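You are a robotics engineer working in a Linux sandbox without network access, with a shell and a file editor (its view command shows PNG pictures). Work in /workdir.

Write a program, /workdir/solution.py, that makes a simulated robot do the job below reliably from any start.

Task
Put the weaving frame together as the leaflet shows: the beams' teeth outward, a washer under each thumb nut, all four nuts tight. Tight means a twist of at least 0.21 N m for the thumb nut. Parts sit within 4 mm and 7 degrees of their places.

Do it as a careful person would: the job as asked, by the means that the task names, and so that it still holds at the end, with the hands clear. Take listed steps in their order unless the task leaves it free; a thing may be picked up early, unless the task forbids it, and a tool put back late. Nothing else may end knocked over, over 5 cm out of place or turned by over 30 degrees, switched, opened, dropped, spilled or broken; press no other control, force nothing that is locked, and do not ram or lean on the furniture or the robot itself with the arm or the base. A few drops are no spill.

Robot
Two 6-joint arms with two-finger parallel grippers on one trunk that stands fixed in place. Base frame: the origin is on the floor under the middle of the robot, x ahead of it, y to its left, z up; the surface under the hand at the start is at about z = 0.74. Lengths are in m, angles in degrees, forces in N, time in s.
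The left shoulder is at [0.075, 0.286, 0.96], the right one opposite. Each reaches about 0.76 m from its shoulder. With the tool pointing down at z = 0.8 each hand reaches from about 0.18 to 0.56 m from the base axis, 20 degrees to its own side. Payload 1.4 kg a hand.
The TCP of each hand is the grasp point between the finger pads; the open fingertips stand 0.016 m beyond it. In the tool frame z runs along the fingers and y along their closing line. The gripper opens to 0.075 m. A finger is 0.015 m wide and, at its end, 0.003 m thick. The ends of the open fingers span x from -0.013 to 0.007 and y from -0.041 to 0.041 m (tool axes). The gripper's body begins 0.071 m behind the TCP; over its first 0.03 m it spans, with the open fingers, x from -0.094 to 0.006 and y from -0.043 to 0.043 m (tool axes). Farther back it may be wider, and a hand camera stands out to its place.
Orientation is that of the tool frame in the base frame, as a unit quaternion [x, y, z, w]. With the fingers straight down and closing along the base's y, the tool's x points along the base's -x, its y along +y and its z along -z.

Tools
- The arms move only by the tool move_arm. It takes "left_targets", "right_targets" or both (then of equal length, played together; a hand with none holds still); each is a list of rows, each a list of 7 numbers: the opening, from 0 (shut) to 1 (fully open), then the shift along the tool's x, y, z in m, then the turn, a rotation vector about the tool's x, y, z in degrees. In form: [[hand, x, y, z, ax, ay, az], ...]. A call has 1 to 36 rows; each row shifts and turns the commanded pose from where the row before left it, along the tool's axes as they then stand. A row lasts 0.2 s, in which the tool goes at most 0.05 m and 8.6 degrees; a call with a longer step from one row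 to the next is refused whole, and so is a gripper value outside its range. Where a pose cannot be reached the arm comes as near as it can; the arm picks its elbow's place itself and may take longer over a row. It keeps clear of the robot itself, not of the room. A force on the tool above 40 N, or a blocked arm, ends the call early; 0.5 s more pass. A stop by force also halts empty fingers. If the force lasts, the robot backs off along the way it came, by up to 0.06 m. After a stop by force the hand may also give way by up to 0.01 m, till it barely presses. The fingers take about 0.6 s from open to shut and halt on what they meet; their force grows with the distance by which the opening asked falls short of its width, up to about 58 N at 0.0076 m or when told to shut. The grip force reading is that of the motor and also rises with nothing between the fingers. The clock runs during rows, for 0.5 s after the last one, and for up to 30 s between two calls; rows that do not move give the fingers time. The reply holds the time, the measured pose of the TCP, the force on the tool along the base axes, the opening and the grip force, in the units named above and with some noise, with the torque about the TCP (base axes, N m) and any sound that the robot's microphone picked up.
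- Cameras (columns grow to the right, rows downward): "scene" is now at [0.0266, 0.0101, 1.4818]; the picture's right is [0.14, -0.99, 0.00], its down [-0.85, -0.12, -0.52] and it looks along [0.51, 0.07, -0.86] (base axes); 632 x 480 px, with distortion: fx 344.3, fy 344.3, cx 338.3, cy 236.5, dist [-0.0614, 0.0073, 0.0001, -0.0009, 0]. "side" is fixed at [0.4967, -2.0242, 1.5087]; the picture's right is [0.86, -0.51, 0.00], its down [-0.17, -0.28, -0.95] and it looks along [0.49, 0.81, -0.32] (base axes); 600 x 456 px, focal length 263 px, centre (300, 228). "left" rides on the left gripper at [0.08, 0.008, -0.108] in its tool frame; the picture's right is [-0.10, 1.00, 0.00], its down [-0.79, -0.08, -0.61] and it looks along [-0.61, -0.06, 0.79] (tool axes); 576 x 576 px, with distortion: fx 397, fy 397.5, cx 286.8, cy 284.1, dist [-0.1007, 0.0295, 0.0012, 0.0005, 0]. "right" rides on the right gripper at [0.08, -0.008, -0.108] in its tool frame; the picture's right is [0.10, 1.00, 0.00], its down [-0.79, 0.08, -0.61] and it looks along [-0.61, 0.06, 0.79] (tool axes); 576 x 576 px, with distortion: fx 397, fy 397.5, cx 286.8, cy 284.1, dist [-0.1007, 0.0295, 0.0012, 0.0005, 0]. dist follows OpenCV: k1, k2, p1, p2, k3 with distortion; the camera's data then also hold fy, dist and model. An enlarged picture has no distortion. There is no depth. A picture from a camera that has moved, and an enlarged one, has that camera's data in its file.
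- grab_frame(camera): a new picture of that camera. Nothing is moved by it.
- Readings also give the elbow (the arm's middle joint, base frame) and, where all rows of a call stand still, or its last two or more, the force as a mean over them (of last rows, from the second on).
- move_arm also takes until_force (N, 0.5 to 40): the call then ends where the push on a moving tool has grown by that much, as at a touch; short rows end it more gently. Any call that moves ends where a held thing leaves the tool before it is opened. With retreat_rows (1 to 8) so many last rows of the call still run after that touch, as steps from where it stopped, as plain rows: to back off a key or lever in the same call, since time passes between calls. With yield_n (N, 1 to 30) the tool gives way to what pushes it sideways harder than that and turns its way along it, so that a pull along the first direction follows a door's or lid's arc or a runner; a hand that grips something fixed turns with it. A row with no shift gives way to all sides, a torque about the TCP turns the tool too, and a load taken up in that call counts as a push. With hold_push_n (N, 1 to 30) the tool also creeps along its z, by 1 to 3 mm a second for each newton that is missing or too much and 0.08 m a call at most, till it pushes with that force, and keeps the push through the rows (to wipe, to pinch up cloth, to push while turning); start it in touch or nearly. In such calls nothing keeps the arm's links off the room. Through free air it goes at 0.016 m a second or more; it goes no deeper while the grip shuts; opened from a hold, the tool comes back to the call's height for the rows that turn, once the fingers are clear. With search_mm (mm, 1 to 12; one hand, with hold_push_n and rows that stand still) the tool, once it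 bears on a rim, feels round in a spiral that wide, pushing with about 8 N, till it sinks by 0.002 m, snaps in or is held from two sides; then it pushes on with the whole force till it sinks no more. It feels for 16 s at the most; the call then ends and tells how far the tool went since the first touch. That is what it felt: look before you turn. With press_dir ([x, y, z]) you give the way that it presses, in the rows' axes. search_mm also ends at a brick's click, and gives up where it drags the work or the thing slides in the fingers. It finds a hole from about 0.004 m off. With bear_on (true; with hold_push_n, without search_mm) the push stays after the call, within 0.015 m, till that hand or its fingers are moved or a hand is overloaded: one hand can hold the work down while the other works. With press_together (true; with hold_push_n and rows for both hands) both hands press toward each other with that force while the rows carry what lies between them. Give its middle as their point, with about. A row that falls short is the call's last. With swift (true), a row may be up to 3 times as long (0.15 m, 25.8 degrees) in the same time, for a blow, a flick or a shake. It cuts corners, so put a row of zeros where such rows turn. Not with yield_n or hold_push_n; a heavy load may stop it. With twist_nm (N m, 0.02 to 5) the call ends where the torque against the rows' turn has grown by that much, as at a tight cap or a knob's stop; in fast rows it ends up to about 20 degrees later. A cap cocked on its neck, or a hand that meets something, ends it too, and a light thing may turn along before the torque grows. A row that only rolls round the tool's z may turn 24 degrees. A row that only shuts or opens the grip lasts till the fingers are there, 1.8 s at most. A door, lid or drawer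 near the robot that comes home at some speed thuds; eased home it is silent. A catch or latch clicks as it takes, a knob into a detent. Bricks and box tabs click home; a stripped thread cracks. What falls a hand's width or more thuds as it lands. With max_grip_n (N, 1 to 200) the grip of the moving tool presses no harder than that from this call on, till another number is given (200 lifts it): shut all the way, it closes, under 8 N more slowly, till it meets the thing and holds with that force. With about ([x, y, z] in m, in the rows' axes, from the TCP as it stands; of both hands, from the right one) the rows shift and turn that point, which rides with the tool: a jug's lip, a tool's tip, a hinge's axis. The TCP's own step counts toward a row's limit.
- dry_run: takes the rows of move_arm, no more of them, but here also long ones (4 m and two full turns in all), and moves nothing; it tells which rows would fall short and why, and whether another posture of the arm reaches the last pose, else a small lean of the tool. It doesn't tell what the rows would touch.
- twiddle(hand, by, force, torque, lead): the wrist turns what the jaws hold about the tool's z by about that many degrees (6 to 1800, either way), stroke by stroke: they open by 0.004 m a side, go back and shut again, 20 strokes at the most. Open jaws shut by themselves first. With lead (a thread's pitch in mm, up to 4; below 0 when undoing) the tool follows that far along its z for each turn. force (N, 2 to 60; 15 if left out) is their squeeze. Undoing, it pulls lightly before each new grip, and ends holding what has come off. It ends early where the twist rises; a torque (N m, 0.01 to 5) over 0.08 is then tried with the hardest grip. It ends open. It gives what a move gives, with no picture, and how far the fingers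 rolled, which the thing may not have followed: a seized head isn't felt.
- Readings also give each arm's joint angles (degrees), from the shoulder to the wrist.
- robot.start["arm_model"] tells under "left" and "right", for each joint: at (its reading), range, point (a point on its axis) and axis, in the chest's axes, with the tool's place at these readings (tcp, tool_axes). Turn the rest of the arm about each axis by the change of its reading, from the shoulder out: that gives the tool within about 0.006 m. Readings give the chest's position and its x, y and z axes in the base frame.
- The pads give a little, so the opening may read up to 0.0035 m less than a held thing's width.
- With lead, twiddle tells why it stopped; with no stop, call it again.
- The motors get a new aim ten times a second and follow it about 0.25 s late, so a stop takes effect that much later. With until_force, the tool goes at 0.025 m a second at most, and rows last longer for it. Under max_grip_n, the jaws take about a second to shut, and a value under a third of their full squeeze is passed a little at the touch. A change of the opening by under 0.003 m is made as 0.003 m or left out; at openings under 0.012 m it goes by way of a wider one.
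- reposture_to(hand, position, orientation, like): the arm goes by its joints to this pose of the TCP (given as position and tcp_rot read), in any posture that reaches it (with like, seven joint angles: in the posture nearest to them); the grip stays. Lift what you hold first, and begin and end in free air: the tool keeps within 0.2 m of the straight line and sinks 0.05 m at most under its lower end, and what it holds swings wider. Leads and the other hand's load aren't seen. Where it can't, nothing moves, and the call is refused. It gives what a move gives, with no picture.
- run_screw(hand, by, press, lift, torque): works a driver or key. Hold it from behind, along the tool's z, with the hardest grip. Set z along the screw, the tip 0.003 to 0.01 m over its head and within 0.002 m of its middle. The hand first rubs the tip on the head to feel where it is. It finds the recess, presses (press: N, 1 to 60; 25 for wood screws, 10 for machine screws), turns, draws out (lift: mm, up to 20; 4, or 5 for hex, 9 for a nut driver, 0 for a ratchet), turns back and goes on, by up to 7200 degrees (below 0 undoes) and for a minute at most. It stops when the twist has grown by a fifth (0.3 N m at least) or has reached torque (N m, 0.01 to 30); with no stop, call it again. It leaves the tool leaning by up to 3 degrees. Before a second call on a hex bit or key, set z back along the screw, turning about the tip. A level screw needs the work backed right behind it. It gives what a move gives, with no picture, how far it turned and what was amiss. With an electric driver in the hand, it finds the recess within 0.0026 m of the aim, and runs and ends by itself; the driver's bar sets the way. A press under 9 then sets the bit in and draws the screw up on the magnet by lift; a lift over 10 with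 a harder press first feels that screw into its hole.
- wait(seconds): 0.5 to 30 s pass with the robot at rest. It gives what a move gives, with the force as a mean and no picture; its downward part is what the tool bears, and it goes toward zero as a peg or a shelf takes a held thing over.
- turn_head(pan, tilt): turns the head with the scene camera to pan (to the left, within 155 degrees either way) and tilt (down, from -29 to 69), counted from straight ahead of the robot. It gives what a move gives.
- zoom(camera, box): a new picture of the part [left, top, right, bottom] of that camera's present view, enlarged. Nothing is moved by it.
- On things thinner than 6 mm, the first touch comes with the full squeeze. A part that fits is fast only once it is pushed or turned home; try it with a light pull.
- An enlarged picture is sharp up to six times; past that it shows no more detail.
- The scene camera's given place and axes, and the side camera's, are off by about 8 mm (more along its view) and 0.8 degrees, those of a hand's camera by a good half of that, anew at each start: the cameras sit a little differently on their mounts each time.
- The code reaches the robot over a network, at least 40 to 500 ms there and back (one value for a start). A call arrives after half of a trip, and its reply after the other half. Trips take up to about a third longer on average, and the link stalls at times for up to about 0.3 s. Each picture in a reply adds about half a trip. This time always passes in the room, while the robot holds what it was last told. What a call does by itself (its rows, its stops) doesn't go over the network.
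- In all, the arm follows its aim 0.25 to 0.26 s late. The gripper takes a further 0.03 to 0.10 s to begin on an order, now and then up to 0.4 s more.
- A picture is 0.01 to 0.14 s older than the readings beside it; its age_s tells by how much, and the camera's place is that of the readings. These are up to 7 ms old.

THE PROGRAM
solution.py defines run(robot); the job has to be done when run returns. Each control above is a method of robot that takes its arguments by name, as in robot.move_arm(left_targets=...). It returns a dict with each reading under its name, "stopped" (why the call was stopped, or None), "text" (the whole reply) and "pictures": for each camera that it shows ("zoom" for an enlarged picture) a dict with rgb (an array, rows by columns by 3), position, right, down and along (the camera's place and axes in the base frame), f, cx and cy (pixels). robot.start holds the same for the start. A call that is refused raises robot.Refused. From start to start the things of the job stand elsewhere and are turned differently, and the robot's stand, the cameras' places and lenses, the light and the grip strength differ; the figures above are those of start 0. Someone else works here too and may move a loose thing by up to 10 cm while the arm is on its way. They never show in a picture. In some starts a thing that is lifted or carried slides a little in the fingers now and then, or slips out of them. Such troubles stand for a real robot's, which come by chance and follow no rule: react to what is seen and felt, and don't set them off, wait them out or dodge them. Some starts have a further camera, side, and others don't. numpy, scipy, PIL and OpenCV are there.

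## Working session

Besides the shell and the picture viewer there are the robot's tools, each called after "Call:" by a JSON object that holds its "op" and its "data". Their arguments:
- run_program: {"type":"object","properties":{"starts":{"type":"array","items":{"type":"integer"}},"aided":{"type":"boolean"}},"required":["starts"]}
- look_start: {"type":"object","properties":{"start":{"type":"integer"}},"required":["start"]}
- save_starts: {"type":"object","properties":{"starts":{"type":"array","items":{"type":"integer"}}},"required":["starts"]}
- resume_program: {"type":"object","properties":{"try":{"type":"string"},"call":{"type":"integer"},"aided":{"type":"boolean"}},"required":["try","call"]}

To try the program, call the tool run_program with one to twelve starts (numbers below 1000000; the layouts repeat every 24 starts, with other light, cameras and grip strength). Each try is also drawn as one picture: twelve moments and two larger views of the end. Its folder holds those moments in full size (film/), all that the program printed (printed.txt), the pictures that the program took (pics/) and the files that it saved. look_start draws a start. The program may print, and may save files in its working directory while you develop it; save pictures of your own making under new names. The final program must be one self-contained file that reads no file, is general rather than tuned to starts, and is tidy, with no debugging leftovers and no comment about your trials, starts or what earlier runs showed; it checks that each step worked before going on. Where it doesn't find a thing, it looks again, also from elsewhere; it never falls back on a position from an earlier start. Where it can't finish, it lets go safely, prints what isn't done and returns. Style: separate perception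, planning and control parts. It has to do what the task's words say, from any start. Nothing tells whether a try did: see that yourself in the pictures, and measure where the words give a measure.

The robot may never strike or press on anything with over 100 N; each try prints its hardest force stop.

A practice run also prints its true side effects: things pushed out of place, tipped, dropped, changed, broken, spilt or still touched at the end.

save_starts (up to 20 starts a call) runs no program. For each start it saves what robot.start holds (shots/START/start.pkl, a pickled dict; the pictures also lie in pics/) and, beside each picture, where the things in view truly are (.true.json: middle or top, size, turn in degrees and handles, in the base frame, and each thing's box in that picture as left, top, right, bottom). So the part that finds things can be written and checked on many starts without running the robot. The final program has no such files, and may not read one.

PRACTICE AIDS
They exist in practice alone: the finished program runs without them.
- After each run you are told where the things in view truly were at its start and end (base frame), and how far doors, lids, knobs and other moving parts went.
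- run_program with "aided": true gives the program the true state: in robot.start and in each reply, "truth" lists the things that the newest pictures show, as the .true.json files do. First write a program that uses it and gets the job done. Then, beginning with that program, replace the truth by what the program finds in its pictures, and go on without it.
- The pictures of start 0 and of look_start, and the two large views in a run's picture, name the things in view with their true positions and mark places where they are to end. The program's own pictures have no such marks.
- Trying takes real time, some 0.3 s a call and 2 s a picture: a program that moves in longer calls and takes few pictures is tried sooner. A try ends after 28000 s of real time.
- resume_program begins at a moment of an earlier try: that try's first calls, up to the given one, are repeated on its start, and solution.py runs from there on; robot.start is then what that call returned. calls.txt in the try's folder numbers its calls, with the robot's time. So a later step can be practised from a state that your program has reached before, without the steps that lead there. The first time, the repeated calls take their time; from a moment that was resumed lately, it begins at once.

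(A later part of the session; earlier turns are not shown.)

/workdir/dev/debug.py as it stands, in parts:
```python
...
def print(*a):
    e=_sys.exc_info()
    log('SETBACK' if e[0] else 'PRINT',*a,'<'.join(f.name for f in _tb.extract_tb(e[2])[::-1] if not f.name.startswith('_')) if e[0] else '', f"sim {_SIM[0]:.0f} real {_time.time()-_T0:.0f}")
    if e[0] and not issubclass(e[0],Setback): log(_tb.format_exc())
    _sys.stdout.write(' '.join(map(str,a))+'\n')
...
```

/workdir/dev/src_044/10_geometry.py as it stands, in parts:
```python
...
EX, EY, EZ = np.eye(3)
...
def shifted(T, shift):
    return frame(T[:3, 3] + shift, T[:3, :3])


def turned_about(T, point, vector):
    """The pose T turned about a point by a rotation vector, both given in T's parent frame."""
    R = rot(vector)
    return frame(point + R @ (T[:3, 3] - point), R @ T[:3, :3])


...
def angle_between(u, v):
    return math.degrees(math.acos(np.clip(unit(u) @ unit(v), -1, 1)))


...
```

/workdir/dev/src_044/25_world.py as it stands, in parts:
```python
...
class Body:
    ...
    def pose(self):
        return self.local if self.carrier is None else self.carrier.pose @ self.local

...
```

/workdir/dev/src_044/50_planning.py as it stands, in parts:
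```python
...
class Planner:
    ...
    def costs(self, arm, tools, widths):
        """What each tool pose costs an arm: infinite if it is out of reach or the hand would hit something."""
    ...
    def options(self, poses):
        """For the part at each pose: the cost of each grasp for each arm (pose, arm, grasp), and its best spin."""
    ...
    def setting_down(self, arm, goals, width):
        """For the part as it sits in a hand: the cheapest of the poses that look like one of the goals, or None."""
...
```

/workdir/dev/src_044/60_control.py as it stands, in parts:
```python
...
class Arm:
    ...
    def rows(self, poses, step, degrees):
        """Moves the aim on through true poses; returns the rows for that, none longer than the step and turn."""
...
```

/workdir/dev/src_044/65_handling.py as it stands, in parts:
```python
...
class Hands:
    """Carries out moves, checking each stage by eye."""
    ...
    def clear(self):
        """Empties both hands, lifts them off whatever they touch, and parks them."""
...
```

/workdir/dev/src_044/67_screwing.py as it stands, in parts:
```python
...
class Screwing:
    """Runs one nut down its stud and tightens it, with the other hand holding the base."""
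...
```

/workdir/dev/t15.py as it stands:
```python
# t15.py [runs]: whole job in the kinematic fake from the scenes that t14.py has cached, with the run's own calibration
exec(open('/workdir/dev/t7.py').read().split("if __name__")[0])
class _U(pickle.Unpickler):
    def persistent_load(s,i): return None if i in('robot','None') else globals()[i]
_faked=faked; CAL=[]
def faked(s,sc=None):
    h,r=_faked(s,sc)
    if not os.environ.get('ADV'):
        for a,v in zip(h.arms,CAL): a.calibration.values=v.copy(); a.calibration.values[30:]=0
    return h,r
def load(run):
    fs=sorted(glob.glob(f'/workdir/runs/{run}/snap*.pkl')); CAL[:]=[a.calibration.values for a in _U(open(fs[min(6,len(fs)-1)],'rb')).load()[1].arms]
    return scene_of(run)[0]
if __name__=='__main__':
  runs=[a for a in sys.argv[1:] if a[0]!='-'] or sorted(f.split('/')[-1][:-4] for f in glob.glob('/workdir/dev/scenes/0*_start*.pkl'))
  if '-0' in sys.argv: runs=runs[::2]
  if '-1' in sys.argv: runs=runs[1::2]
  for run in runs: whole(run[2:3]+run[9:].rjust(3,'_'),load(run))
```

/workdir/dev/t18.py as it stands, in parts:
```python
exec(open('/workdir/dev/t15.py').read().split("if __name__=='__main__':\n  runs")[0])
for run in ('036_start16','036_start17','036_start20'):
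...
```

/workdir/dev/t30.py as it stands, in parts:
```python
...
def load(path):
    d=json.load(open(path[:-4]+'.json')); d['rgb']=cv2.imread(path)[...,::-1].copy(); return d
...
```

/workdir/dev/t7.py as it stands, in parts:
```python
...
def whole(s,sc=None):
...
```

View /workdir/pics/s.png

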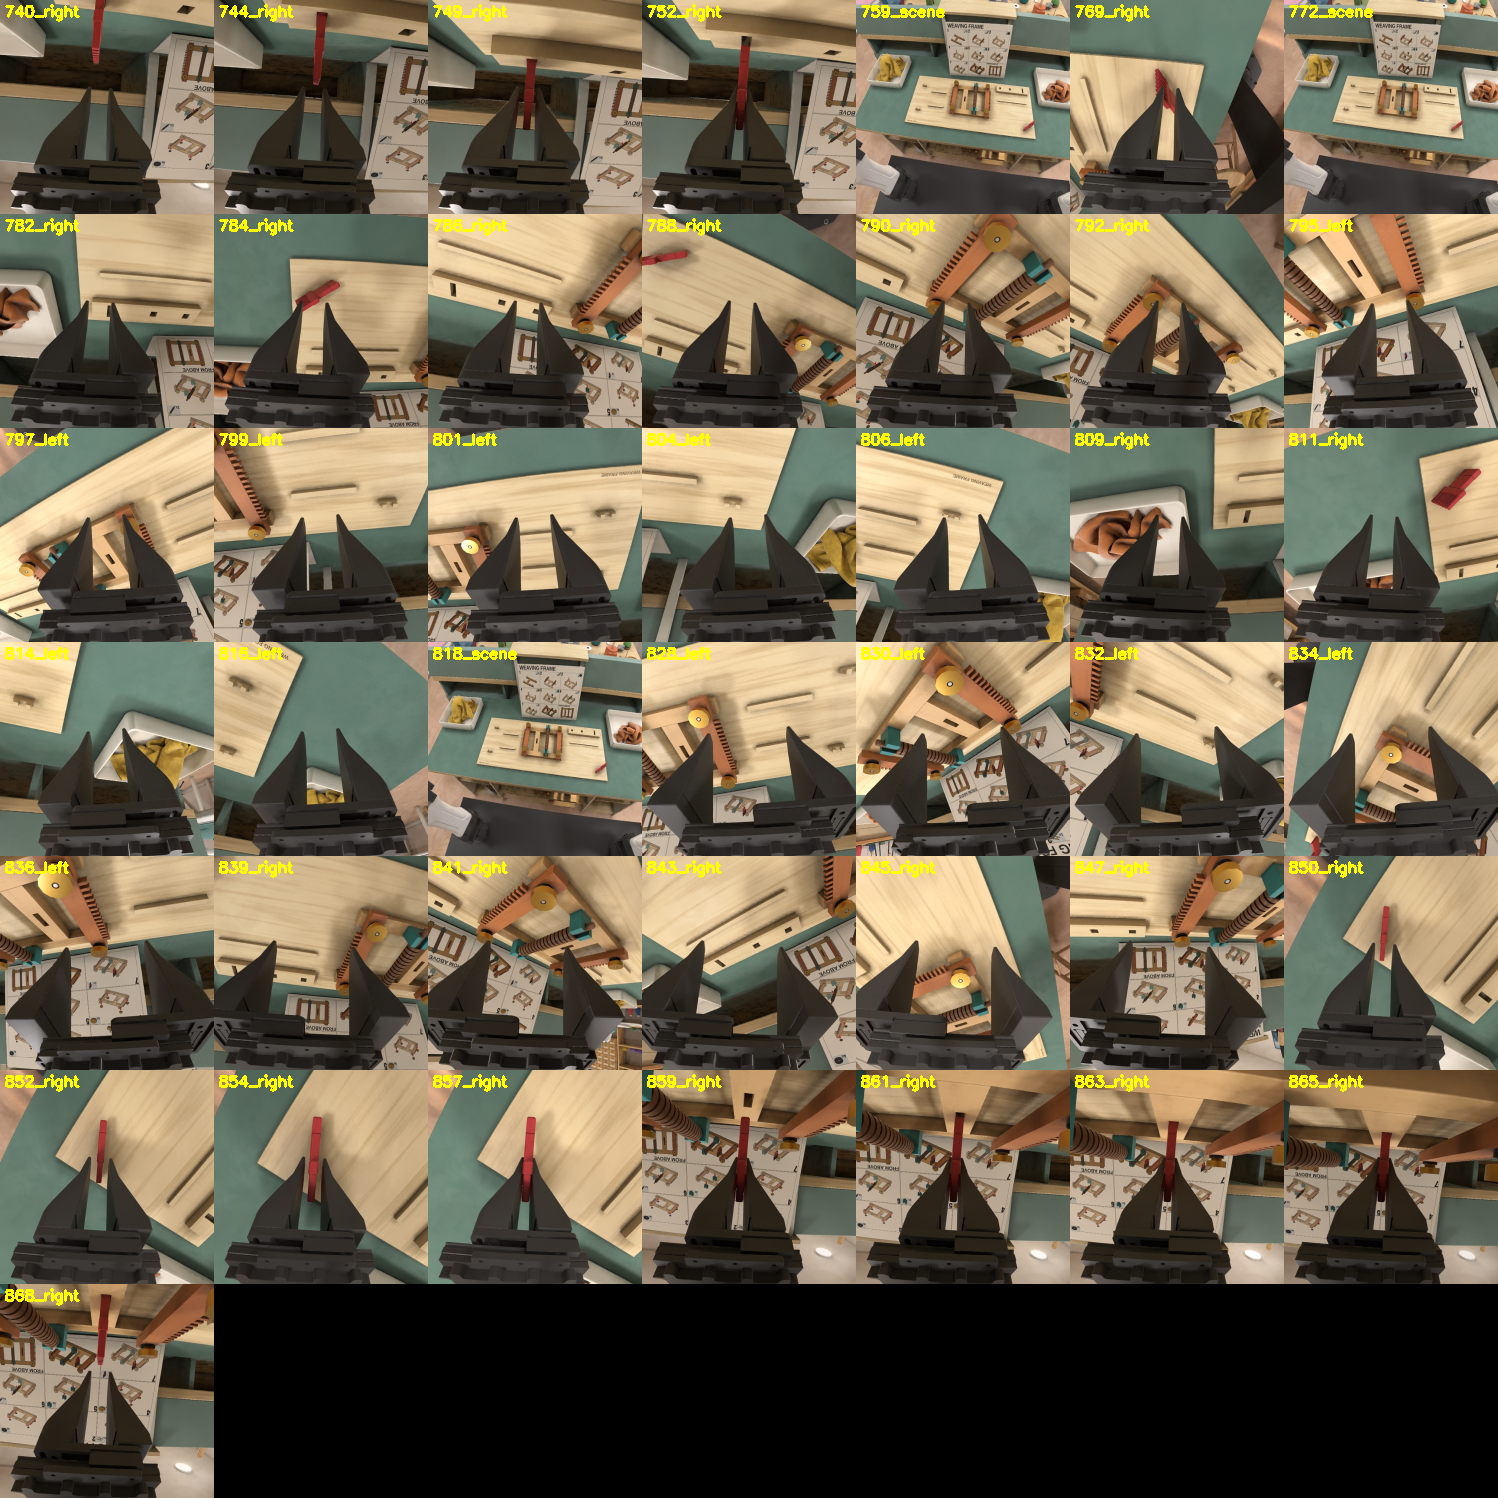

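```bash
cd /workdir; cat src/50_planning.py; python3 - <<'E'
import cv2,numpy as np
a=[cv2.imread(f'/workdir/runs/045_start153/pics/{n}_right.png') for n in (749,752,769)]
cv2.imwrite('/workdir/pics/s.png',np.concatenate(a,1))
E
```

```text
# ======================================================================================
# Planning: grasps, stopovers for regrasping, and paths
# ======================================================================================
SPARE = 5 * MM   # between each open finger and a part


@functools.lru_cache(maxsize=None)
def hand_points(opening_mm):
    """Points all over the hand, in the tool frame: those of the fingers' ends, and the rest."""
    def cover(solid, spacing):
        spans = zip(solid.corners.min(0), solid.corners.max(0))
        axes = [np.linspace(a, b, int((b - a) / spacing) + 2) for a, b in spans]
        grid = np.stack(np.meshgrid(*axes), -1).reshape(-1, 3)
        return grid[np.abs(solid.distance(grid) + spacing / 2) <= spacing / 2 + 1e-6]

    solids = gripper_shape(opening_mm).solids
    ends = [(a + (b - a) * share) for solid in solids[:2] for tip, neck in [solid.corners.reshape(2, 4, 3)]
            for side in (0, 1) for across in np.linspace(0, 1, 5) for share in (0, 0.08, 0.17, 0.28, 0.42, 0.6, 0.8)
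            for a, b in [[face[side] + (face[side + 2] - face[side]) * across for face in (tip, neck)]]]
    camera = [(82 + x, y, -113 + z) for x in (-15, 0, 15) for y in (-22, 0, 22) for z in (-15, 0, 15)]
    camera += [(x, 0, -108) for x in range(10, 70, 10)]
    rest = [cover(solid, 0.009) for solid in solids[2:4]] + [cover(solid, 0.018) for solid in solids[4:]]
    return np.array(ends), np.concatenate(rest + [s.corners for s in solids[2:]] + [np.array(camera) * MM])


def way_out(tool):
    """The direction in which a hand leaves a grasp: upward, between its fingers."""
    return unit(EZ - tool[:3, 1] * tool[2, 1])


class Move:
    """One carry: an arm takes a part with a grasp, to one of its places or else to a stopover."""

    def __init__(self, cost, arm, part, grasp, spin, place=None, stopover=None):
        self.cost, self.arm, self.part, self.place, self.stopover = cost, arm, part, place, stopover
        self.grasp, self.width = part.kind.spins[spin] @ part.kind.grasps[grasp], part.kind.widths[grasp]


class Slide:
    """One straight slide of a part over the top, with the fingertips hooked behind it; `hook` is in its frame."""
    OPENING = 12 * MM

    def __init__(self, arm, part, hook, shift):
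        self.arm, self.part, self.hook, self.shift = arm, part, hook, shift


def cost_of(move):
    return np.inf if move is None else move.cost


class Planner:
    """Plans for one part, among everything else on the bench."""
    REGRASP = 6.0   # the cost of a stopover

    def __init__(self, scene, arms, part, ignoring=(), adding=()):
        self.scene, self.arms, self.part, self.kind = scene, arms, part, part.kind
        self.others = [other for other in scene.loose() if other is not part and other not in ignoring]
        self.terrain = scene.terrain([part, *ignoring]).with_bodies(adding)
        self.tight, self.roomy, self.wide = (self.terrain.grown(m * MM) for m in (1.5, 4.5, 7.5))

    def costs(self, arm, tools, widths):
        """What each tool pose costs an arm: infinite if it is out of reach or the hand would hit something."""
        widths = np.broadcast_to(widths, len(tools))
        lean = np.degrees(np.arccos(np.clip(-tools[:, 2, 2], -1, 1)))
        slant = np.degrees(np.arcsin(np.minimum(np.abs(tools[:, 2, 1]), 1)))
        costs = np.where((lean < 57) & (slant < 36), (lean / 28) ** 2 + (slant / 16) ** 2, np.inf)
        live = np.flatnonzero(np.isfinite(costs))
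        above = tools[live]
        above[:, 2, 3] += 0.06
        margin = np.minimum(arm.calibration.margin(tools[live]), arm.calibration.margin(above) + 2)
        costs[live] += np.interp(margin, (2, 6, 16), (8, 2, 0), left=np.inf)
        for miss in arm.misses:
            alike = np.einsum("nij,ij->n", tools[:, :3, :3], miss[:3, :3]) > 2.98
            costs += 2.0 * (alike & (np.linalg.norm(tools[:, :3, 3] - miss[:3, 3], axis=1) < 0.06))
        for width in np.unique(widths):
            live = np.flatnonzero(np.isfinite(costs) & (widths == width))
            ends, rest = hand_points(round((width + 2 * SPARE) / MM))
            ends = placed(tools[live], np.r_[ends, hand_points(round(width / MM))[0]])
            fits = self.tight.clearance(ends) > 0.3 * MM
            costs[live] += np.where(fits, 1.5 * (self.roomy.clearance(ends) < 0.3 * MM), np.inf)
            live = live[fits]
            room = self.wide.clearance(placed(tools[live], rest))
            sight = placed(tools[live], np.linspace((0.015, 0, -0.008), arm.mount[:3, 3], 24))
            costs[live] += np.where(room > 3 * MM, np.maximum(1 - room / 0.012, 0), np.inf)
            costs[live] += 2.0 * (self.terrain.clearance(sight) < 0)
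        return costs

    def options(self, poses):
        """For the part at each pose: the cost of each grasp for each arm (pose, arm, grasp), and its best spin."""
        kind = self.kind
        tools = np.array(poses)[:, None, None] @ kind.spins[:, None] @ kind.grasps
        widths = np.broadcast_to(kind.widths, tools.shape[:3]).ravel()
        costs = np.stack([self.costs(arm, tools.reshape(-1, 4, 4), widths).reshape(tools.shape[:3])
                          for arm in self.arms], 1)
        return costs.min(2) + kind.costs, costs.argmin(2)

    def taking(self):
        """The cost of the best grasp of the part where it lies."""
        return self.options([self.part.pose])[0].min()

    def covered(self):
        """Whether something lies over the part."""
        inner = self.terrain.grown(-Terrain.CELL)
        return any((inner.heights[tuple(cells.T)] > top + 2 * MM).sum() > 3
                   for cells, _, top in Terrain.columns(self.kind.shape, self.part.pose)
                   if len(cells) and top.max() > self.part.middle[2])

    def stopovers(self, near, count=9):
        """Poses in which the part can lie free on the board, near a point, and a cost for each."""
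        heights = self.terrain.heights - BOARD_TOP
        free, inland = (cv2.distanceTransform(region.astype(np.uint8), cv2.DIST_L2, 3) * Terrain.CELL
                        for region in (heights < MM, np.abs(heights) < 0.3 * MM))
        cells = np.argwhere((inland > 0.02) & (free > 0.026))[::23]
        spots = cells * Terrain.CELL + Terrain.CORNER
        penalty = 2 * np.maximum(1 - np.minimum(free, inland + 0.015)[tuple(cells.T)] / 0.05, 0)
        penalty += 3 * np.linalg.norm(spots - near, axis=1)
        poses, costs = [], []
        for rest in self.kind.rests[:3]:
            for yaw in self.kind.headings(rest, 30):
                pose = self.scene.board.pose @ turn(EZ, yaw) @ rest
                pose = shifted(pose, np.r_[(0.4, 0) - apply(pose, self.kind.shape.centre)[:2], 0])
                under = Terrain.underside(self.kind.shape, pose)[:, :2] - (0.4, 0)
                under = spots[:, None] + under[np.linspace(0, len(under) - 1, 150).astype(int)]
                on_board = (self.terrain.height(under) > BOARD_TOP - MM).mean(1) > 0.9
                left = np.flatnonzero(on_board & (self.wide.height(under).max(1) < BOARD_TOP + MM))
                for _ in range(count):
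                    if len(left):
                        best = left[penalty[left].argmin()]
                        poses.append(shifted(pose, np.r_[spots[best] - (0.4, 0), 0]))
                        costs.append(penalty[best] + 1.0 * (rest is not self.kind.rests[0]))
                        left = left[np.linalg.norm(spots[left] - spots[best], axis=1) > 0.05]
        return poses, np.array(costs)

    def place_free(self, place):
        """Whether no loose part lies in the way of a place."""
        goal = self.scene.place_pose(self.kind, place)
        return Terrain().with_bodies(self.others).clearance(Terrain.underside(self.kind.shape, goal)) > 0

    def to_place(self, places):
        """The first move of the cheapest way to one of these places, or None."""
        places = [place for place in places if self.place_free(place)]
        if not places or self.covered():
            return None
        (start,), (spins,) = self.options([self.part.pose])
        raised = at(z=self.kind.drop / 3 / MM)
        goals = self.options([self.scene.place_pose(self.kind, place) @ raised for place in places])[0]

        def move(totals, **where):
            index, arm, grasp = np.unravel_index(totals.argmin(), totals.shape)
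            where = {name: choices[index] for name, choices in where.items()}
            return Move(totals.min(), self.arms[arm], self.part, grasp, spins[arm, grasp], **where)

        best = move(start + goals, place=places)
        if best.cost > self.REGRASP + 1 and np.isfinite(start).any():
            poses, extra = self.stopovers((self.scene.base.middle[0] - 0.08, 0.0))
            if poses:
                stops = self.options(poses)[0].astype(np.float32)
                onward = (stops + goals.min(0)).min((1, 2)) + extra + self.REGRASP
                second = (stops + onward[:, None, None]).min(0)
                onward = np.minimum(onward, (stops + second).min((1, 2)) + extra + self.REGRASP)
                best = min(best, move(start + stops + onward[:, None, None], stopover=poses), key=lambda m: m.cost)
        return best if np.isfinite(best.cost) else None

    def aside(self, spots):
        """The cheapest move that takes the part away from some spots and from the frame, or None."""
        poses, extra = self.stopovers(self.part.middle[:2] - (0.12, 0), 16)
        if self.covered() or not poses:
            return None
        middles = placed(np.array(poses), self.kind.shape.centre[None])[:, 0]
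        distances = np.linalg.norm(middles[:, None] - np.r_[spots, [self.part.middle]], axis=2).min(1)
        outside = (np.abs(apply(inverse(self.scene.base.pose), middles)[:, :2]) - (0.088, 0.13)).max(1)
        extra = extra + np.where(distances > 0.05, 0.3 / distances, np.inf) + 50 * np.maximum(0.07 - outside, 0)
        (start,), (spins,) = self.options([self.part.pose])
        totals = start + self.options(poses)[0] + extra[:, None, None]
        index, arm, grasp = np.unravel_index(totals.argmin(), totals.shape)
        move = Move(totals.min(), self.arms[arm], self.part, grasp, spins[arm, grasp], stopover=poses[index])
        return move if np.isfinite(move.cost) else None

    def sliding(self):
        """The first leg of a slide toward where the part can be taken, or None.

        A part swivels before the fingertips, so it may pass where it seems a little too wide.
        """
        part, cell = self.part, 0.01
        shifts = level_grid(np.eye(4), 20 * cell, 20 * cell, cell)
        swept = Terrain.underside(self.kind.shape, part.pose)[::5] + shifts[:, :, None]
        drops = self.terrain.grown(-6 * MM).clearance(swept)
        effort = 0.25 + 1.0 * (self.terrain.clearance(swept) < -2 * MM) + 0.3 * (self.wide.clearance(swept) < -2 * MM)
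        effort[(drops < -3 * MM) | (shifts[..., 0] + part.middle[0] < self.scene.board.pose[0, 3] - 0.13)] = np.inf
        taking, tried = np.full(effort.shape, np.inf), np.isfinite(effort) & (np.indices(effort.shape) % 2 == 0).all(0)
        ends = [shifted(part.pose, shift - EZ * max(drop, 0)) for shift, drop in zip(shifts[tried], drops[tried])]
        taking[tried] = 2 * self.options(ends)[0].min((1, 2)) if ends else np.inf
        if not part.level and not np.isfinite(taking).any():   # it may tip over on the way to any free spot
            taking[effort < 0.3] = 0
        left = taking
        for _ in range(50):
            left = np.minimum(taking, minimum_filter(left, 3) + effort)
        legs = []
        for end in np.argwhere(np.isfinite(left)):
            length = np.linalg.norm(end - 20)
            if 1.5 < length < 13:
                passed = np.round(np.linspace((20, 20), end, 2 * int(length))[2:]).astype(int)
                legs.append((left[tuple(end)] + 0.7 * length * effort[tuple(passed.T)].mean(), shifts[tuple(end)]))
        best = (np.inf, None)
        for total, shift in sorted(legs, key=lambda leg: leg[0])[:0 if self.covered() else 120:3]:
            if total < best[0] - 3:
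                tools, widths = self.hooks(unit(shift)), Slide.OPENING - 2 * SPARE
                for arm in self.arms:
                    costs = total + 3 * np.abs(tools[:, :3, 1] @ unit(shift)) + np.max(
                        [self.costs(arm, frame(shift * share) @ tools, widths) for share in (0, 0.33, 0.67, 1)], 0)
                    if costs.min() < best[0]:
                        best = (costs.min(), Slide(arm, part, inverse(part.pose) @ tools[costs.argmin()], shift))
        return best[1]

    def hooks(self, direction):
        """Tool poses with the fingertips just behind the part, for a slide in some direction."""
        part, ends = self.part, hand_points(round(Slide.OPENING / MM))[0]
        tools = np.concatenate([spin @ turn(EX, slant) @ touches(LEANS[2:])
                                for spin in about(EZ, 15) for slant in (-24, -12, 0, 12, 24)])
        height = 0.75 * part.middle[2] + 0.25 * apply(part.pose, self.kind.shape.corners)[:, 2].max()
        tools[:, :3, 3] += np.r_[part.middle[:2], height] - EZ * placed(tools, ends)[..., 2].min(1)[:, None]
        outline, touching = Terrain().with_bodies([part]).grown(3 * MM), np.arange(len(tools))
        while len(touching := touching[outline.clearance(placed(tools[touching], ends)) < -0.1 * MM]):
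            tools[touching, :3, 3] -= direction * 1.5 * MM
        return tools

    def setting_down(self, arm, goals, width):
        """For the part as it sits in a hand: the cheapest of the poses that look like one of the goals, or None."""
        poses = (np.array(goals)[:, None] @ self.kind.spins).reshape(-1, 4, 4)
        tools = poses @ inverse(arm.load.local)
        tools[:, 2, 3] += 1.5 * MM + self.kind.drop
        costs = self.costs(arm, tools, width)
        return poses[costs.argmin()] if np.isfinite(costs.min()) else None


def distances_from(scene, spots):
    """How near each loose part lies to the nearest of some points."""
    return {part: part.kind.shape.distance(apply(inverse(part.pose), spots)).min() for part in scene.loose()}


def next_move(scene, arms, kind):
    """The next carry toward filling a kind's places, if need be one that clears the way; None if there is none.

    Far places come first: a hand leans over the near ones to reach them.
    """
    places = scene.vacant(kind)
    places = [place for place in places if kind.places[place][0, 3] > max(kind.places[p][0, 3] for p in places) - MM]

    def cheapest(parts, ignoring=()):
        moves = [Planner(scene, arms, part, ignoring).to_place(places) for part in parts]
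        return min(filter(None, moves), key=cost_of, default=None)

    best = cheapest(scene.loose(kind))
    ideal = cheapest(scene.loose(kind), scene.loose()) if cost_of(best) > Planner.REGRASP else best
    if cost_of(ideal) + Planner.REGRASP >= cost_of(best):
        return best
    spots = np.array([ideal.part.middle] + [scene.place_pose(kind, place)[:3, 3] for place in places])
    distances = distances_from(scene, spots)
    near = [other for other in sorted(distances, key=distances.get) if distances[other] < 0.16]
    gains = {other: cost_of(cheapest([ideal.part], [other])) for other in near if other is not ideal.part}
    for other in sorted(gains, key=lambda other: round(min(gains[other], 99))):
        worthwhile = best is None or gains[other] + Planner.REGRASP < best.cost
        if worthwhile and (move := Planner(scene, arms, other).aside(spots)):
            return move
    return best


def fetching(scene, arms, kind):
    """A slide for a part that no hand can take where it lies: one of a kind, or one in the way of that; or None."""
    spots = [part.middle for part in scene.loose(kind)] + [scene.place_pose(kind, i)[:3, 3] for i in scene.vacant(kind)]
    distances = distances_from(scene, np.array(spots))
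    for part in sorted(distances, key=distances.get):
        planner = Planner(scene, arms, part)
        if distances[part] < 0.1 and planner.taking() == np.inf and (slide := planner.sliding()):
            return slide
    return None


def uncovering(scene, arms, kind):
    """A move for a loose part that leans on something, which may be a missing part of some kind; or None."""
    homes = np.array([scene.board.pose @ holder for holder in kind.holders or BASE.holders])[:, :3, 3]
    for part in sorted(scene.loose(), key=lambda part: np.linalg.norm(homes - part.middle, axis=1).min()):
        planner = Planner(scene, arms, part)
        if not part.level and (move := planner.aside(part.middle[None]) or planner.sliding()):
            return move
    return None


def making_room(scene, arms):
    """A move for a loose block or nut that lies where the beams and nuts are going to shut it in, or None."""
    coming = [Body(kind, scene.place_pose(kind, place)) for kind in (BEAM, NUT) for place in scene.vacant(kind)]
    spots = np.array([body.middle for body in coming])
    for part in scene.loose(BLOCK) + scene.loose(NUT):
        if np.linalg.norm(spots - part.middle, axis=1).min() < 0.085:
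            now, later = Planner(scene, arms, part), Planner(scene, arms, part, adding=coming)
            if later.taking() > min(now.taking() + 3, 99) and (move := now.aside(spots) or now.sliding()):
                return move
    return None


def room_between(arm, tools, partner_tools):
    """For each of an arm's tool poses, how far it stays from the other arm in all the poses of that one."""
    spheres = np.array([(0, 0, 0, 28), (-18, 0, -30, 38), (-45, 0, -82, 66), (40, 0, -108, 28), (82, 0, -113, 33),
                        (-44, 0, -150, 52)]) * MM

    def centres(arm, tools):
        joints = arm.linkage.solve(tools)[1]
        forearm = [joints[:, 2] + (joints[:, 3] - joints[:, 2]) * share for share in (0, 0.33, 0.67, 1)]
        return np.concatenate([placed(tools, spheres[:, :3]), np.stack(forearm + [joints[:, 4]], 1)], 1)

    radii = np.r_[spheres[:, 3], [0.055] * 5]
    own, others = centres(arm, tools), centres(arm.partner, partner_tools)
    apart = np.linalg.norm(own[:, None, :, None] - others[:, None], axis=-1)
    return (apart - radii - radii[:, None]).min((1, 2, 3))


class Turning:
    """How a nut is run down: one arm turns it in strokes, while the other one presses on the base."""
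    SPOTS = ([(x, y, 36) for x in (-45, 0, 45) for y in (-110, 110)]       # to press on: the beams
             + [(x, y, 20) for x in (-75, 75) for y in (-65, 0, 70)])      # and the base's rails
    SPANS = {120: 0, 90: 0.5, 60: 1.5, 30: 5}   # degrees of a stroke, and the cost of its slowness

    def __init__(self, scene, arms, nut):
        planner, stud = Planner(scene, arms, nut), scene.place_pose(NUT, nut.place)
        headings = np.array(about(EZ, 15))
        grasps = headings @ NUT.grasps[:len(LEANS), None]
        holds = np.concatenate([at(*spot) @ spin @ touches((0, 15, 30, 42))
                                for spot in self.SPOTS for spin in headings[::2]])
        levers = np.linalg.norm(holds[:, :2, 3] - NUT.places[nut.place][:2, 3], axis=1)
        self.cost = np.inf
        for arm in arms:
            tools, presses = stud @ grasps, scene.base.pose @ at(z=3) @ holds
            costs = planner.costs(arm, tools.reshape(-1, 4, 4), NUT.widths[0]).reshape(tools.shape[:2])
            holding = planner.costs(arm.partner, presses, 0.0) + (0.15 / levers) ** 2
            usable = np.flatnonzero(np.isfinite(holding) & (levers > 0.07))
            for cost, span, lean, covered in self.strokes(costs)[:12 if len(usable) else 0]:
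                room = room_between(arm.partner, presses[usable], tools[lean, covered])
                totals = cost + holding[usable] + np.where(room > 0.02, np.maximum(0.07 - room, 0) / 0.015, np.inf)
                if totals.min() < self.cost:
                    self.cost, self.arm, self.span = totals.min(), arm, span
                    self.grasp, self.hold = grasps[lean, covered[0]], holds[usable[totals.argmin()]]

    def strokes(self, costs):
        """From the costs of grasps (lean, heading): all strokes as (cost, span, lean, headings), cheapest first."""
        count, strokes = costs.shape[1], []
        for span, slowness in self.SPANS.items():
            covered = (np.arange(count)[:, None] - np.arange(span * count // 360 + 1)) % count
            worst = costs[:, covered].max(2) + slowness
            strokes += [(worst[lean, i], span, lean, covered[i]) for lean, i in np.argwhere(np.isfinite(worst))]
        return sorted(strokes, key=lambda stroke: stroke[0])


def path(arm, goal, terrain):
    """True tool poses that lead an arm to a goal, as low as the terrain allows; None if there is no way."""
    linkage, start = arm.linkage, arm.pose
    points = np.concatenate(hand_points(round(arm.grip / MM)))
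    if arm.load is not None:
        points = np.r_[points, apply(inverse(start), Terrain.underside(arm.load.kind.shape, arm.load.pose)[::7])]
    first, last = linkage.angles(start), linkage.angles(goal)
    drawn_in = [np.r_[angles[0], 10, 100, 68, 0, angles[5]] for angles in (first, (first + last) / 2, last)]
    for widened, vias in itertools.product(map(terrain.grown, (0.012, 0.006)), ([], drawn_in[1:2], drawn_in[::2])):
        poses = [start]
        for a, b in itertools.pairwise([first, *vias, last]):
            steps = int(np.abs(b - a).max() / 3.5) + 1
            poses += [linkage.pose(a + (b - a) * (i + 1) / steps) for i in range(steps)]
        poses = np.array(poses)
        lift = np.maximum(0.012 - widened.clearance(placed(poses, points)), 0)
        reach = np.arange(len(poses))
        poses[:, 2, 3] += np.array([lift[np.abs(reach - i) <= 3].max() for i in reach])
        room, margin = room_between(arm, poses, arm.partner.pose[None]), arm.calibration.margin(poses)
        if lift.max() < 0.13 and margin.min() > min(0, margin[0] - 1) and room.min() > min(0.01, room[0] - 0.005):
            return [poses[0], *poses, poses[-1], goal]
    return None
```

View /workdir/pics/s.png

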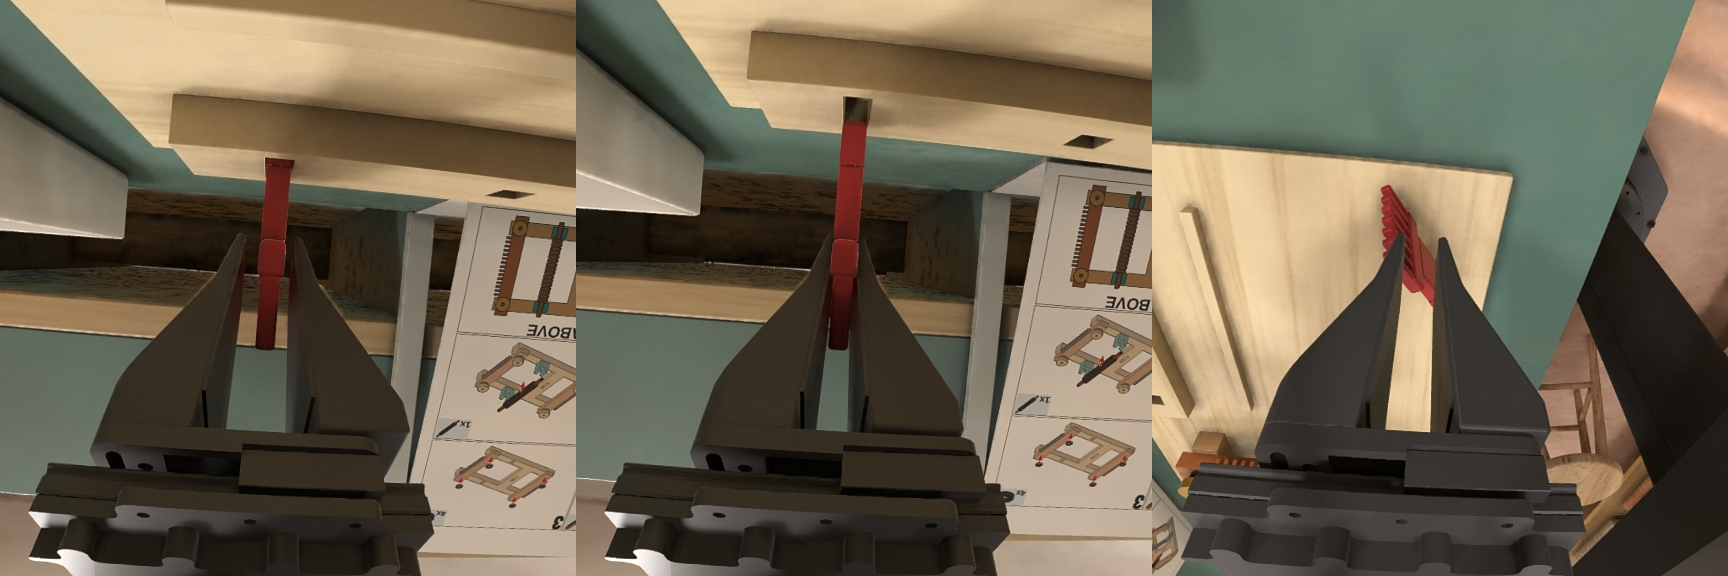

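```bash
cd /workdir; grep -n "LEANS\b.*=\|ALL_ROUND.*=" src/*.py | head -4; cat dev/t7.py; cat dev/fake.py; python3 - <<'E'
import json,numpy as np
for n in (749,752):
    j=json.load(open(f'/workdir/runs/045_start153/pics/{n}_right.json'))
    R=np.array([j['right'],j['down'],j['along']]).T; M=np.array([[.10,1,0],[-.79,.08,-.61],[-.61,.06,.79]]).T
    T=R@np.linalg.inv(M); print(n,j['position'],'lean by readings',np.degrees(np.arccos(-T[2,2]/np.linalg.norm(T[:,2]))))
E
```

```text
src/20_kit.py:187:LEANS = (-20, -10, 0, 10, 20, 28, 35, 42, 48)
src/20_kit.py:188:ALL_ROUND = [lean + quarter * 90 for quarter in range(-2, 2) for lean in (0, 12, 24, 35, 45, 55, 66, 78)]
src/20_kit.py:197:            grasps=[g for side in (1, -1) for g in pinch((0, -5, 10), 35.7, LEANS, EY * side, bite=8)])
src/20_kit.py:202:              grasps=pinch((0, 0, 0), 22, LEANS[1:-2], bite=3.5) + pinch((0, 0, 1), 22, LEANS[1:-2], bite=2.3, cost=0.8)
exec(open('/workdir/dev/fake.py').read())
out=[]
_c=Hands.carry
def _c2(self,m):
    p=m.part
    if isinstance(m,Slide): out.append(f"{p.kind.name[:2]}{m.arm.side[0].upper()}{angle_between((p.pose@m.hook)[:3,2],-EZ):.0f}SLIDE{np.round(m.shift[:2]*100).astype(int)}")
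    else: out.append(f"{p.kind.name[:2]}{m.arm.side[0].upper()}{angle_between((p.pose@m.grasp)[:3,2],-EZ):.0f}>{'s' if m.place is None else m.place}({m.cost:.0f})")
    _c(self,m)
Hands.carry=_c2
_r=Screwing.run
def _r2(self): out.append(f'T{self.arm.side[0]}{self.plan.span}'); _r(self)
Screwing.run=_r2
def _fa(self,arm,part):
    d=self.scene.terrain([part]).grown(-.003).clearance(Terrain.underside(part.kind.shape,part.pose))
    if d>0: part.put(shifted(part.pose,-EZ*d))
    return True
Eyes.find_again=_fa
def whole(s,sc=None):
    h,r=faked(s,sc); j=Job(r); j.scene,j.arms,j.eyes,j.hands=h.scene,h.arms,h.eyes,h; out.clear(); t0=time.time()
    try:
        h.clear()
        while j.to_do():
            st=j.to_do()[0]
            j.fill(st) if isinstance(st,Kind) else Screwing(h,st).run()
        h.clear()
    except Setback as e: out.append(f'SETBACK {e}')
    print(s,*out,f'sim {r.t:.0f}s cpu {time.time()-t0:.0f}s',*r.warn,flush=True)
if __name__=='__main__':
  for s in D:
    if not any(a.isdigit() for a in sys.argv) or str(s) in sys.argv: whole(s)
# a kinematic stand-in for the robot; looks change nothing. For checking plans, paths and program flow offline.
REPLAY=True
import os; os.makedirs('/tmp/fk',exist_ok=True); os.chdir('/tmp/fk')
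exec(open('/workdir/dev/t5.py').read().split("if __name__")[0])
class Fake:
    class Refused(Exception): pass
    def __init__(s):
        s.start=pickle.load(open('/workdir/shots/0/start.pkl','rb')); s.T={x:frame(s.start[x+'_position'],Rotation.from_quat(s.start[x+'_tcp_rot']).as_matrix()) for x in('left','right')}
        s.open={'left':.075,'right':.075}; s.width=0; s.t=0; s.n=0; s.left=6*360; s.link={x:Linkage(s.start['arm_model'][x],np.array(s.start['chest position'],float)) for x in s.T}; s.warn=set()
    def reply(s,stopped=None):
        s.t+=.65; s.n+=1; r={'stopped':stopped,'time_s':s.t,'text':'','pictures':{}}
        for x in s.T: r.update({x+'_position':s.T[x][:3,3],x+'_tcp_rot':Rotation.from_matrix(s.T[x][:3,:3]).as_quat(),x+'_opening':s.open[x],x+'_contact_force':[0,0,0],x+'_wrist_torque':[0,0,min(max(-s.left*.02,.04),.8)]})
        return r
    def move_arm(s,left_targets=None,right_targets=None,swift=False,twist_nm=None,**k):
        x='left' if left_targets else 'right'; rows=left_targets or right_targets; assert 0<len(rows)<=36
        for g,*r in rows:
            assert 0<=g<=1 and np.linalg.norm(r[:3])<=.05*(3 if swift else 1) and np.linalg.norm(r[3:])<=8.6*(3 if swift else 1),r
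            s.T[x]=s.T[x]@frame(r[:3],rot(np.radians(r[3:]))); s.t+=.2; s.open[x]=max(g*.075,s.width-.002)
            if s.link[x].margin(s.link[x].angles(s.T[x])[None])[0]<-2: s.warn.add(f'limit@{s.n}')
            if s.width==.029 and g*.075<.027:
                s.left-=np.linalg.norm(r[3:])
                if twist_nm and s.left<-20: return s.reply('twist')
        return s.reply()
    def wait(s,seconds): s.t+=seconds; return s.reply()
def faked(s,sc=None):
    sc=sc or scene_of(s)[0]; r=Fake(); arms=[Arm(r,x) for x in('left','right')]; arms[0].partner,arms[1].partner=arms[::-1]
    for a in arms: a.calibration.values*=0
    if os.environ.get('ADV'):
        for a,v in zip(arms,pickle.load(open('/workdir/dev/adverse.pkl','rb')).values()): a.calibration.values=v.copy(); a.calibration.values[18]=-float(os.environ['ADV'])/1000
    e=Eyes(r,sc); return Hands(sc,arms,e),r
def _look(self,arm,focus=None,pressing=False): self.robot.reply(); return 1.0
Eyes.look=_look
_take=Hands.take
def _take2(self,m): self.eyes.robot.width=m.width; return _take(self,m)
Hands.take=_take2
_si=Screwing.__init__
def _si2(self,h,n): h.eyes.robot.width=.029; h.eyes.robot.left=6*360; _si(self,h,n)
Screwing.__init__=_si2
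749 [0.4833, -0.307, 0.7964] lean by readings 51.07187228414931
752 [0.4843, -0.3071, 0.8182] lean by readings 50.724159429872465
```

```bash
cd /workdir; cat > dev/t40.py <<'E'
# how often a held part cannot be set down after small errors of its pose in the fingers, and which limit is to blame
exec(open('/workdir/dev/t15.py').read().split("if __name__")[0])
import inspect
rng=np.random.default_rng(0); src=open('/workdir/src/50_planning.py').read()
body=src[src.index('    def costs(self'):src.index('    def options(self')]
def variant(*subs):
    b=body
    for x,y in subs: assert x in b,x; b=b.replace(x,y)
    g=dict(globals()); exec('class V(Planner):\n'+b,g); return g['V']
V={'now':Planner,'lean':variant(('lean < 57','lean < 66')),'lean+reach':variant(('lean < 57','lean < 66'),('np.interp(margin,','np.interp(margin+2,'))}
_h=Hands.hover; rows=[]
def hover(self,arm,goals,width,entry=0.0):
    part=arm.load; keep=part.local.copy(); P={k:v(self.scene,self.arms,part) for k,v in V.items()}; bad={k:0 for k in V}; N=12
    for i in range(N):
        part.local=shifted(turned_about(keep,EZ*.012,EY*np.radians(rng.normal()*2.5)),rng.normal(size=3)*[.0007,0,.0007])
        for k in V: bad[k]+=P[k].setting_down(arm,goals,width) is None
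    part.local=keep
    if bad['now']: rows.append(f"{part.kind.name}{angle_between(arm.pose[:3,2],-EZ):.0f}:"+'/'.join(str(b) for b in bad.values()))
    return _h(self,arm,goals,width,entry)
Hands.hover=hover
Screwing.run=lambda self: setattr(self.nut,'tight',True)
runs=sorted(f.split('/')[-1][:-4] for f in glob.glob('/workdir/dev/scenes/0*_start*.pkl')); seen={}
for r in runs:
    if glob.glob(f'/workdir/runs/{r}/snap*.pkl'): seen[int(r.split('start')[1])%24]=r
runs=[seen[k] for k in sorted(seen)][int(sys.argv[1])::2]
import io
for run in runs:
    rows.clear()
    with contextlib.redirect_stdout(io.StringIO()): whole(run,load(run))
    sys.stdout.write(f"{int(run.split('start')[1])%24:2d} {' '.join(rows)} | {' '.join(o for o in out if o[:2] in('co','SE'))}\n"); sys.stdout.flush()
E
export OMP_NUM_THREADS=1 OPENBLAS_NUM_THREADS=1; (timeout 560 python3 dev/t40.py 0 > /tmp/p1 2>&1 & timeout 560 python3 dev/t40.py 1 > /tmp/p2 2>&1; wait); cat /tmp/p1 /tmp/p2 | sort -n | cut -c1-250
```

```text
                                                 ^
                                                 ^
    exec(open('/workdir/dev/t15.py').read().split("if __name__")[0])
    exec(open('/workdir/dev/t15.py').read().split("if __name__")[0])
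    exec(open('/workdir/dev/t7.py').read().split("
    exec(open('/workdir/dev/t7.py').read().split("
    ~~~~^^^^^^^^^^^^^^^^^^^^^^^^^^^^^^^^^^^^^^^^^^^^^^^^^^^^^^^^^^^^
    ~~~~^^^^^^^^^^^^^^^^^^^^^^^^^^^^^^^^^^^^^^^^^^^^^^^^^^^^^^^^^^^^
  File "/workdir/dev/t40.py", line 2, in <module>
  File "/workdir/dev/t40.py", line 2, in <module>
  File "<string>", line 2
  File "<string>", line 2
SyntaxError: unterminated string literal (detected at line 2)
SyntaxError: unterminated string literal (detected at line 2)
Traceback (most recent call last):
Traceback (most recent call last):
```

```bash
cd /workdir; sed -i "2s/.*/exec(open('\/workdir\/dev\/t15.py').read().split(\"\\\\nif __name__\")[0])/" dev/t40.py; sed -n 2p dev/t40.py; export OMP_NUM_THREADS=1 OPENBLAS_NUM_THREADS=1; (timeout 560 python3 dev/t40.py 0 > /tmp/p1 2>&1 & timeout 560 python3 dev/t40.py 1 > /tmp/p2 2>&1; wait); cat /tmp/p1 /tmp/p2 | sort -n | cut -c1-250
```

```text
exec(open('/workdir/dev/t15.py').read().split("\nif __name__")[0])
 0 washer28:1/1/0 washer35:3/3/2 | coR48>0(9)
 1 beam20:1/1/1 washer20:1/1/1 block42:3/0/0 | coR28>s(11) coL12>0(0)
 2  | coR24>0(1)
 3 beam10:1/1/0 washer35:2/2/1 | coR28>s(12) coL12>0(1)
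 4  | coR42>0(7)
 5 block35:3/3/3 | coR20>s(10) coL0>0(0)
 6 washer35:3/3/1 | coR28>s(11) coL0>0(0)
 7 beam20:1/1/0 washer35:3/3/2 block35:9/9/9 block35:2/0/0 | coR28>s(6) coR0>s(7) coL12>0(0)
 8 block35:3/0/0 | coR0>s(6) coL0>0(0)
 9 beam28:3/3/2 washer35:2/2/1 comb55:3/0/0 | coR55>0(12)
10 washer28:1/1/0 washer28:2/2/1 | coR42>0(6)
11  | coR28>0(4)
12  | coR28>s(10) coL0>0(0)
13 beam35:2/2/1 comb28:1/1/0 | coR28>0(5)
14  | coR35>0(4)
15 washer35:2/2/1 block35:3/3/3 block35:2/0/0 | coR0>s(2) coL24>0(3)
16  | coR42>0(7)
17 nut20:2/2/2 block35:4/4/4 | coR28>s(6) coL12>0(2)
18  | coR24>0(2)
19 nut20:1/1/0 | coR28>s(10) coL0>0(0)
20 beam42:1/1/0 washer28:1/1/0 | coR42>0(6)
21 block35:2/2/1 | coR42>0(7)
22  | coR24>s(9) coL0>0(0)
23 nut35:3/3/2 block55:2/2/2 | coR28>s(7) coR0>s(7) coL12>0(0)
```

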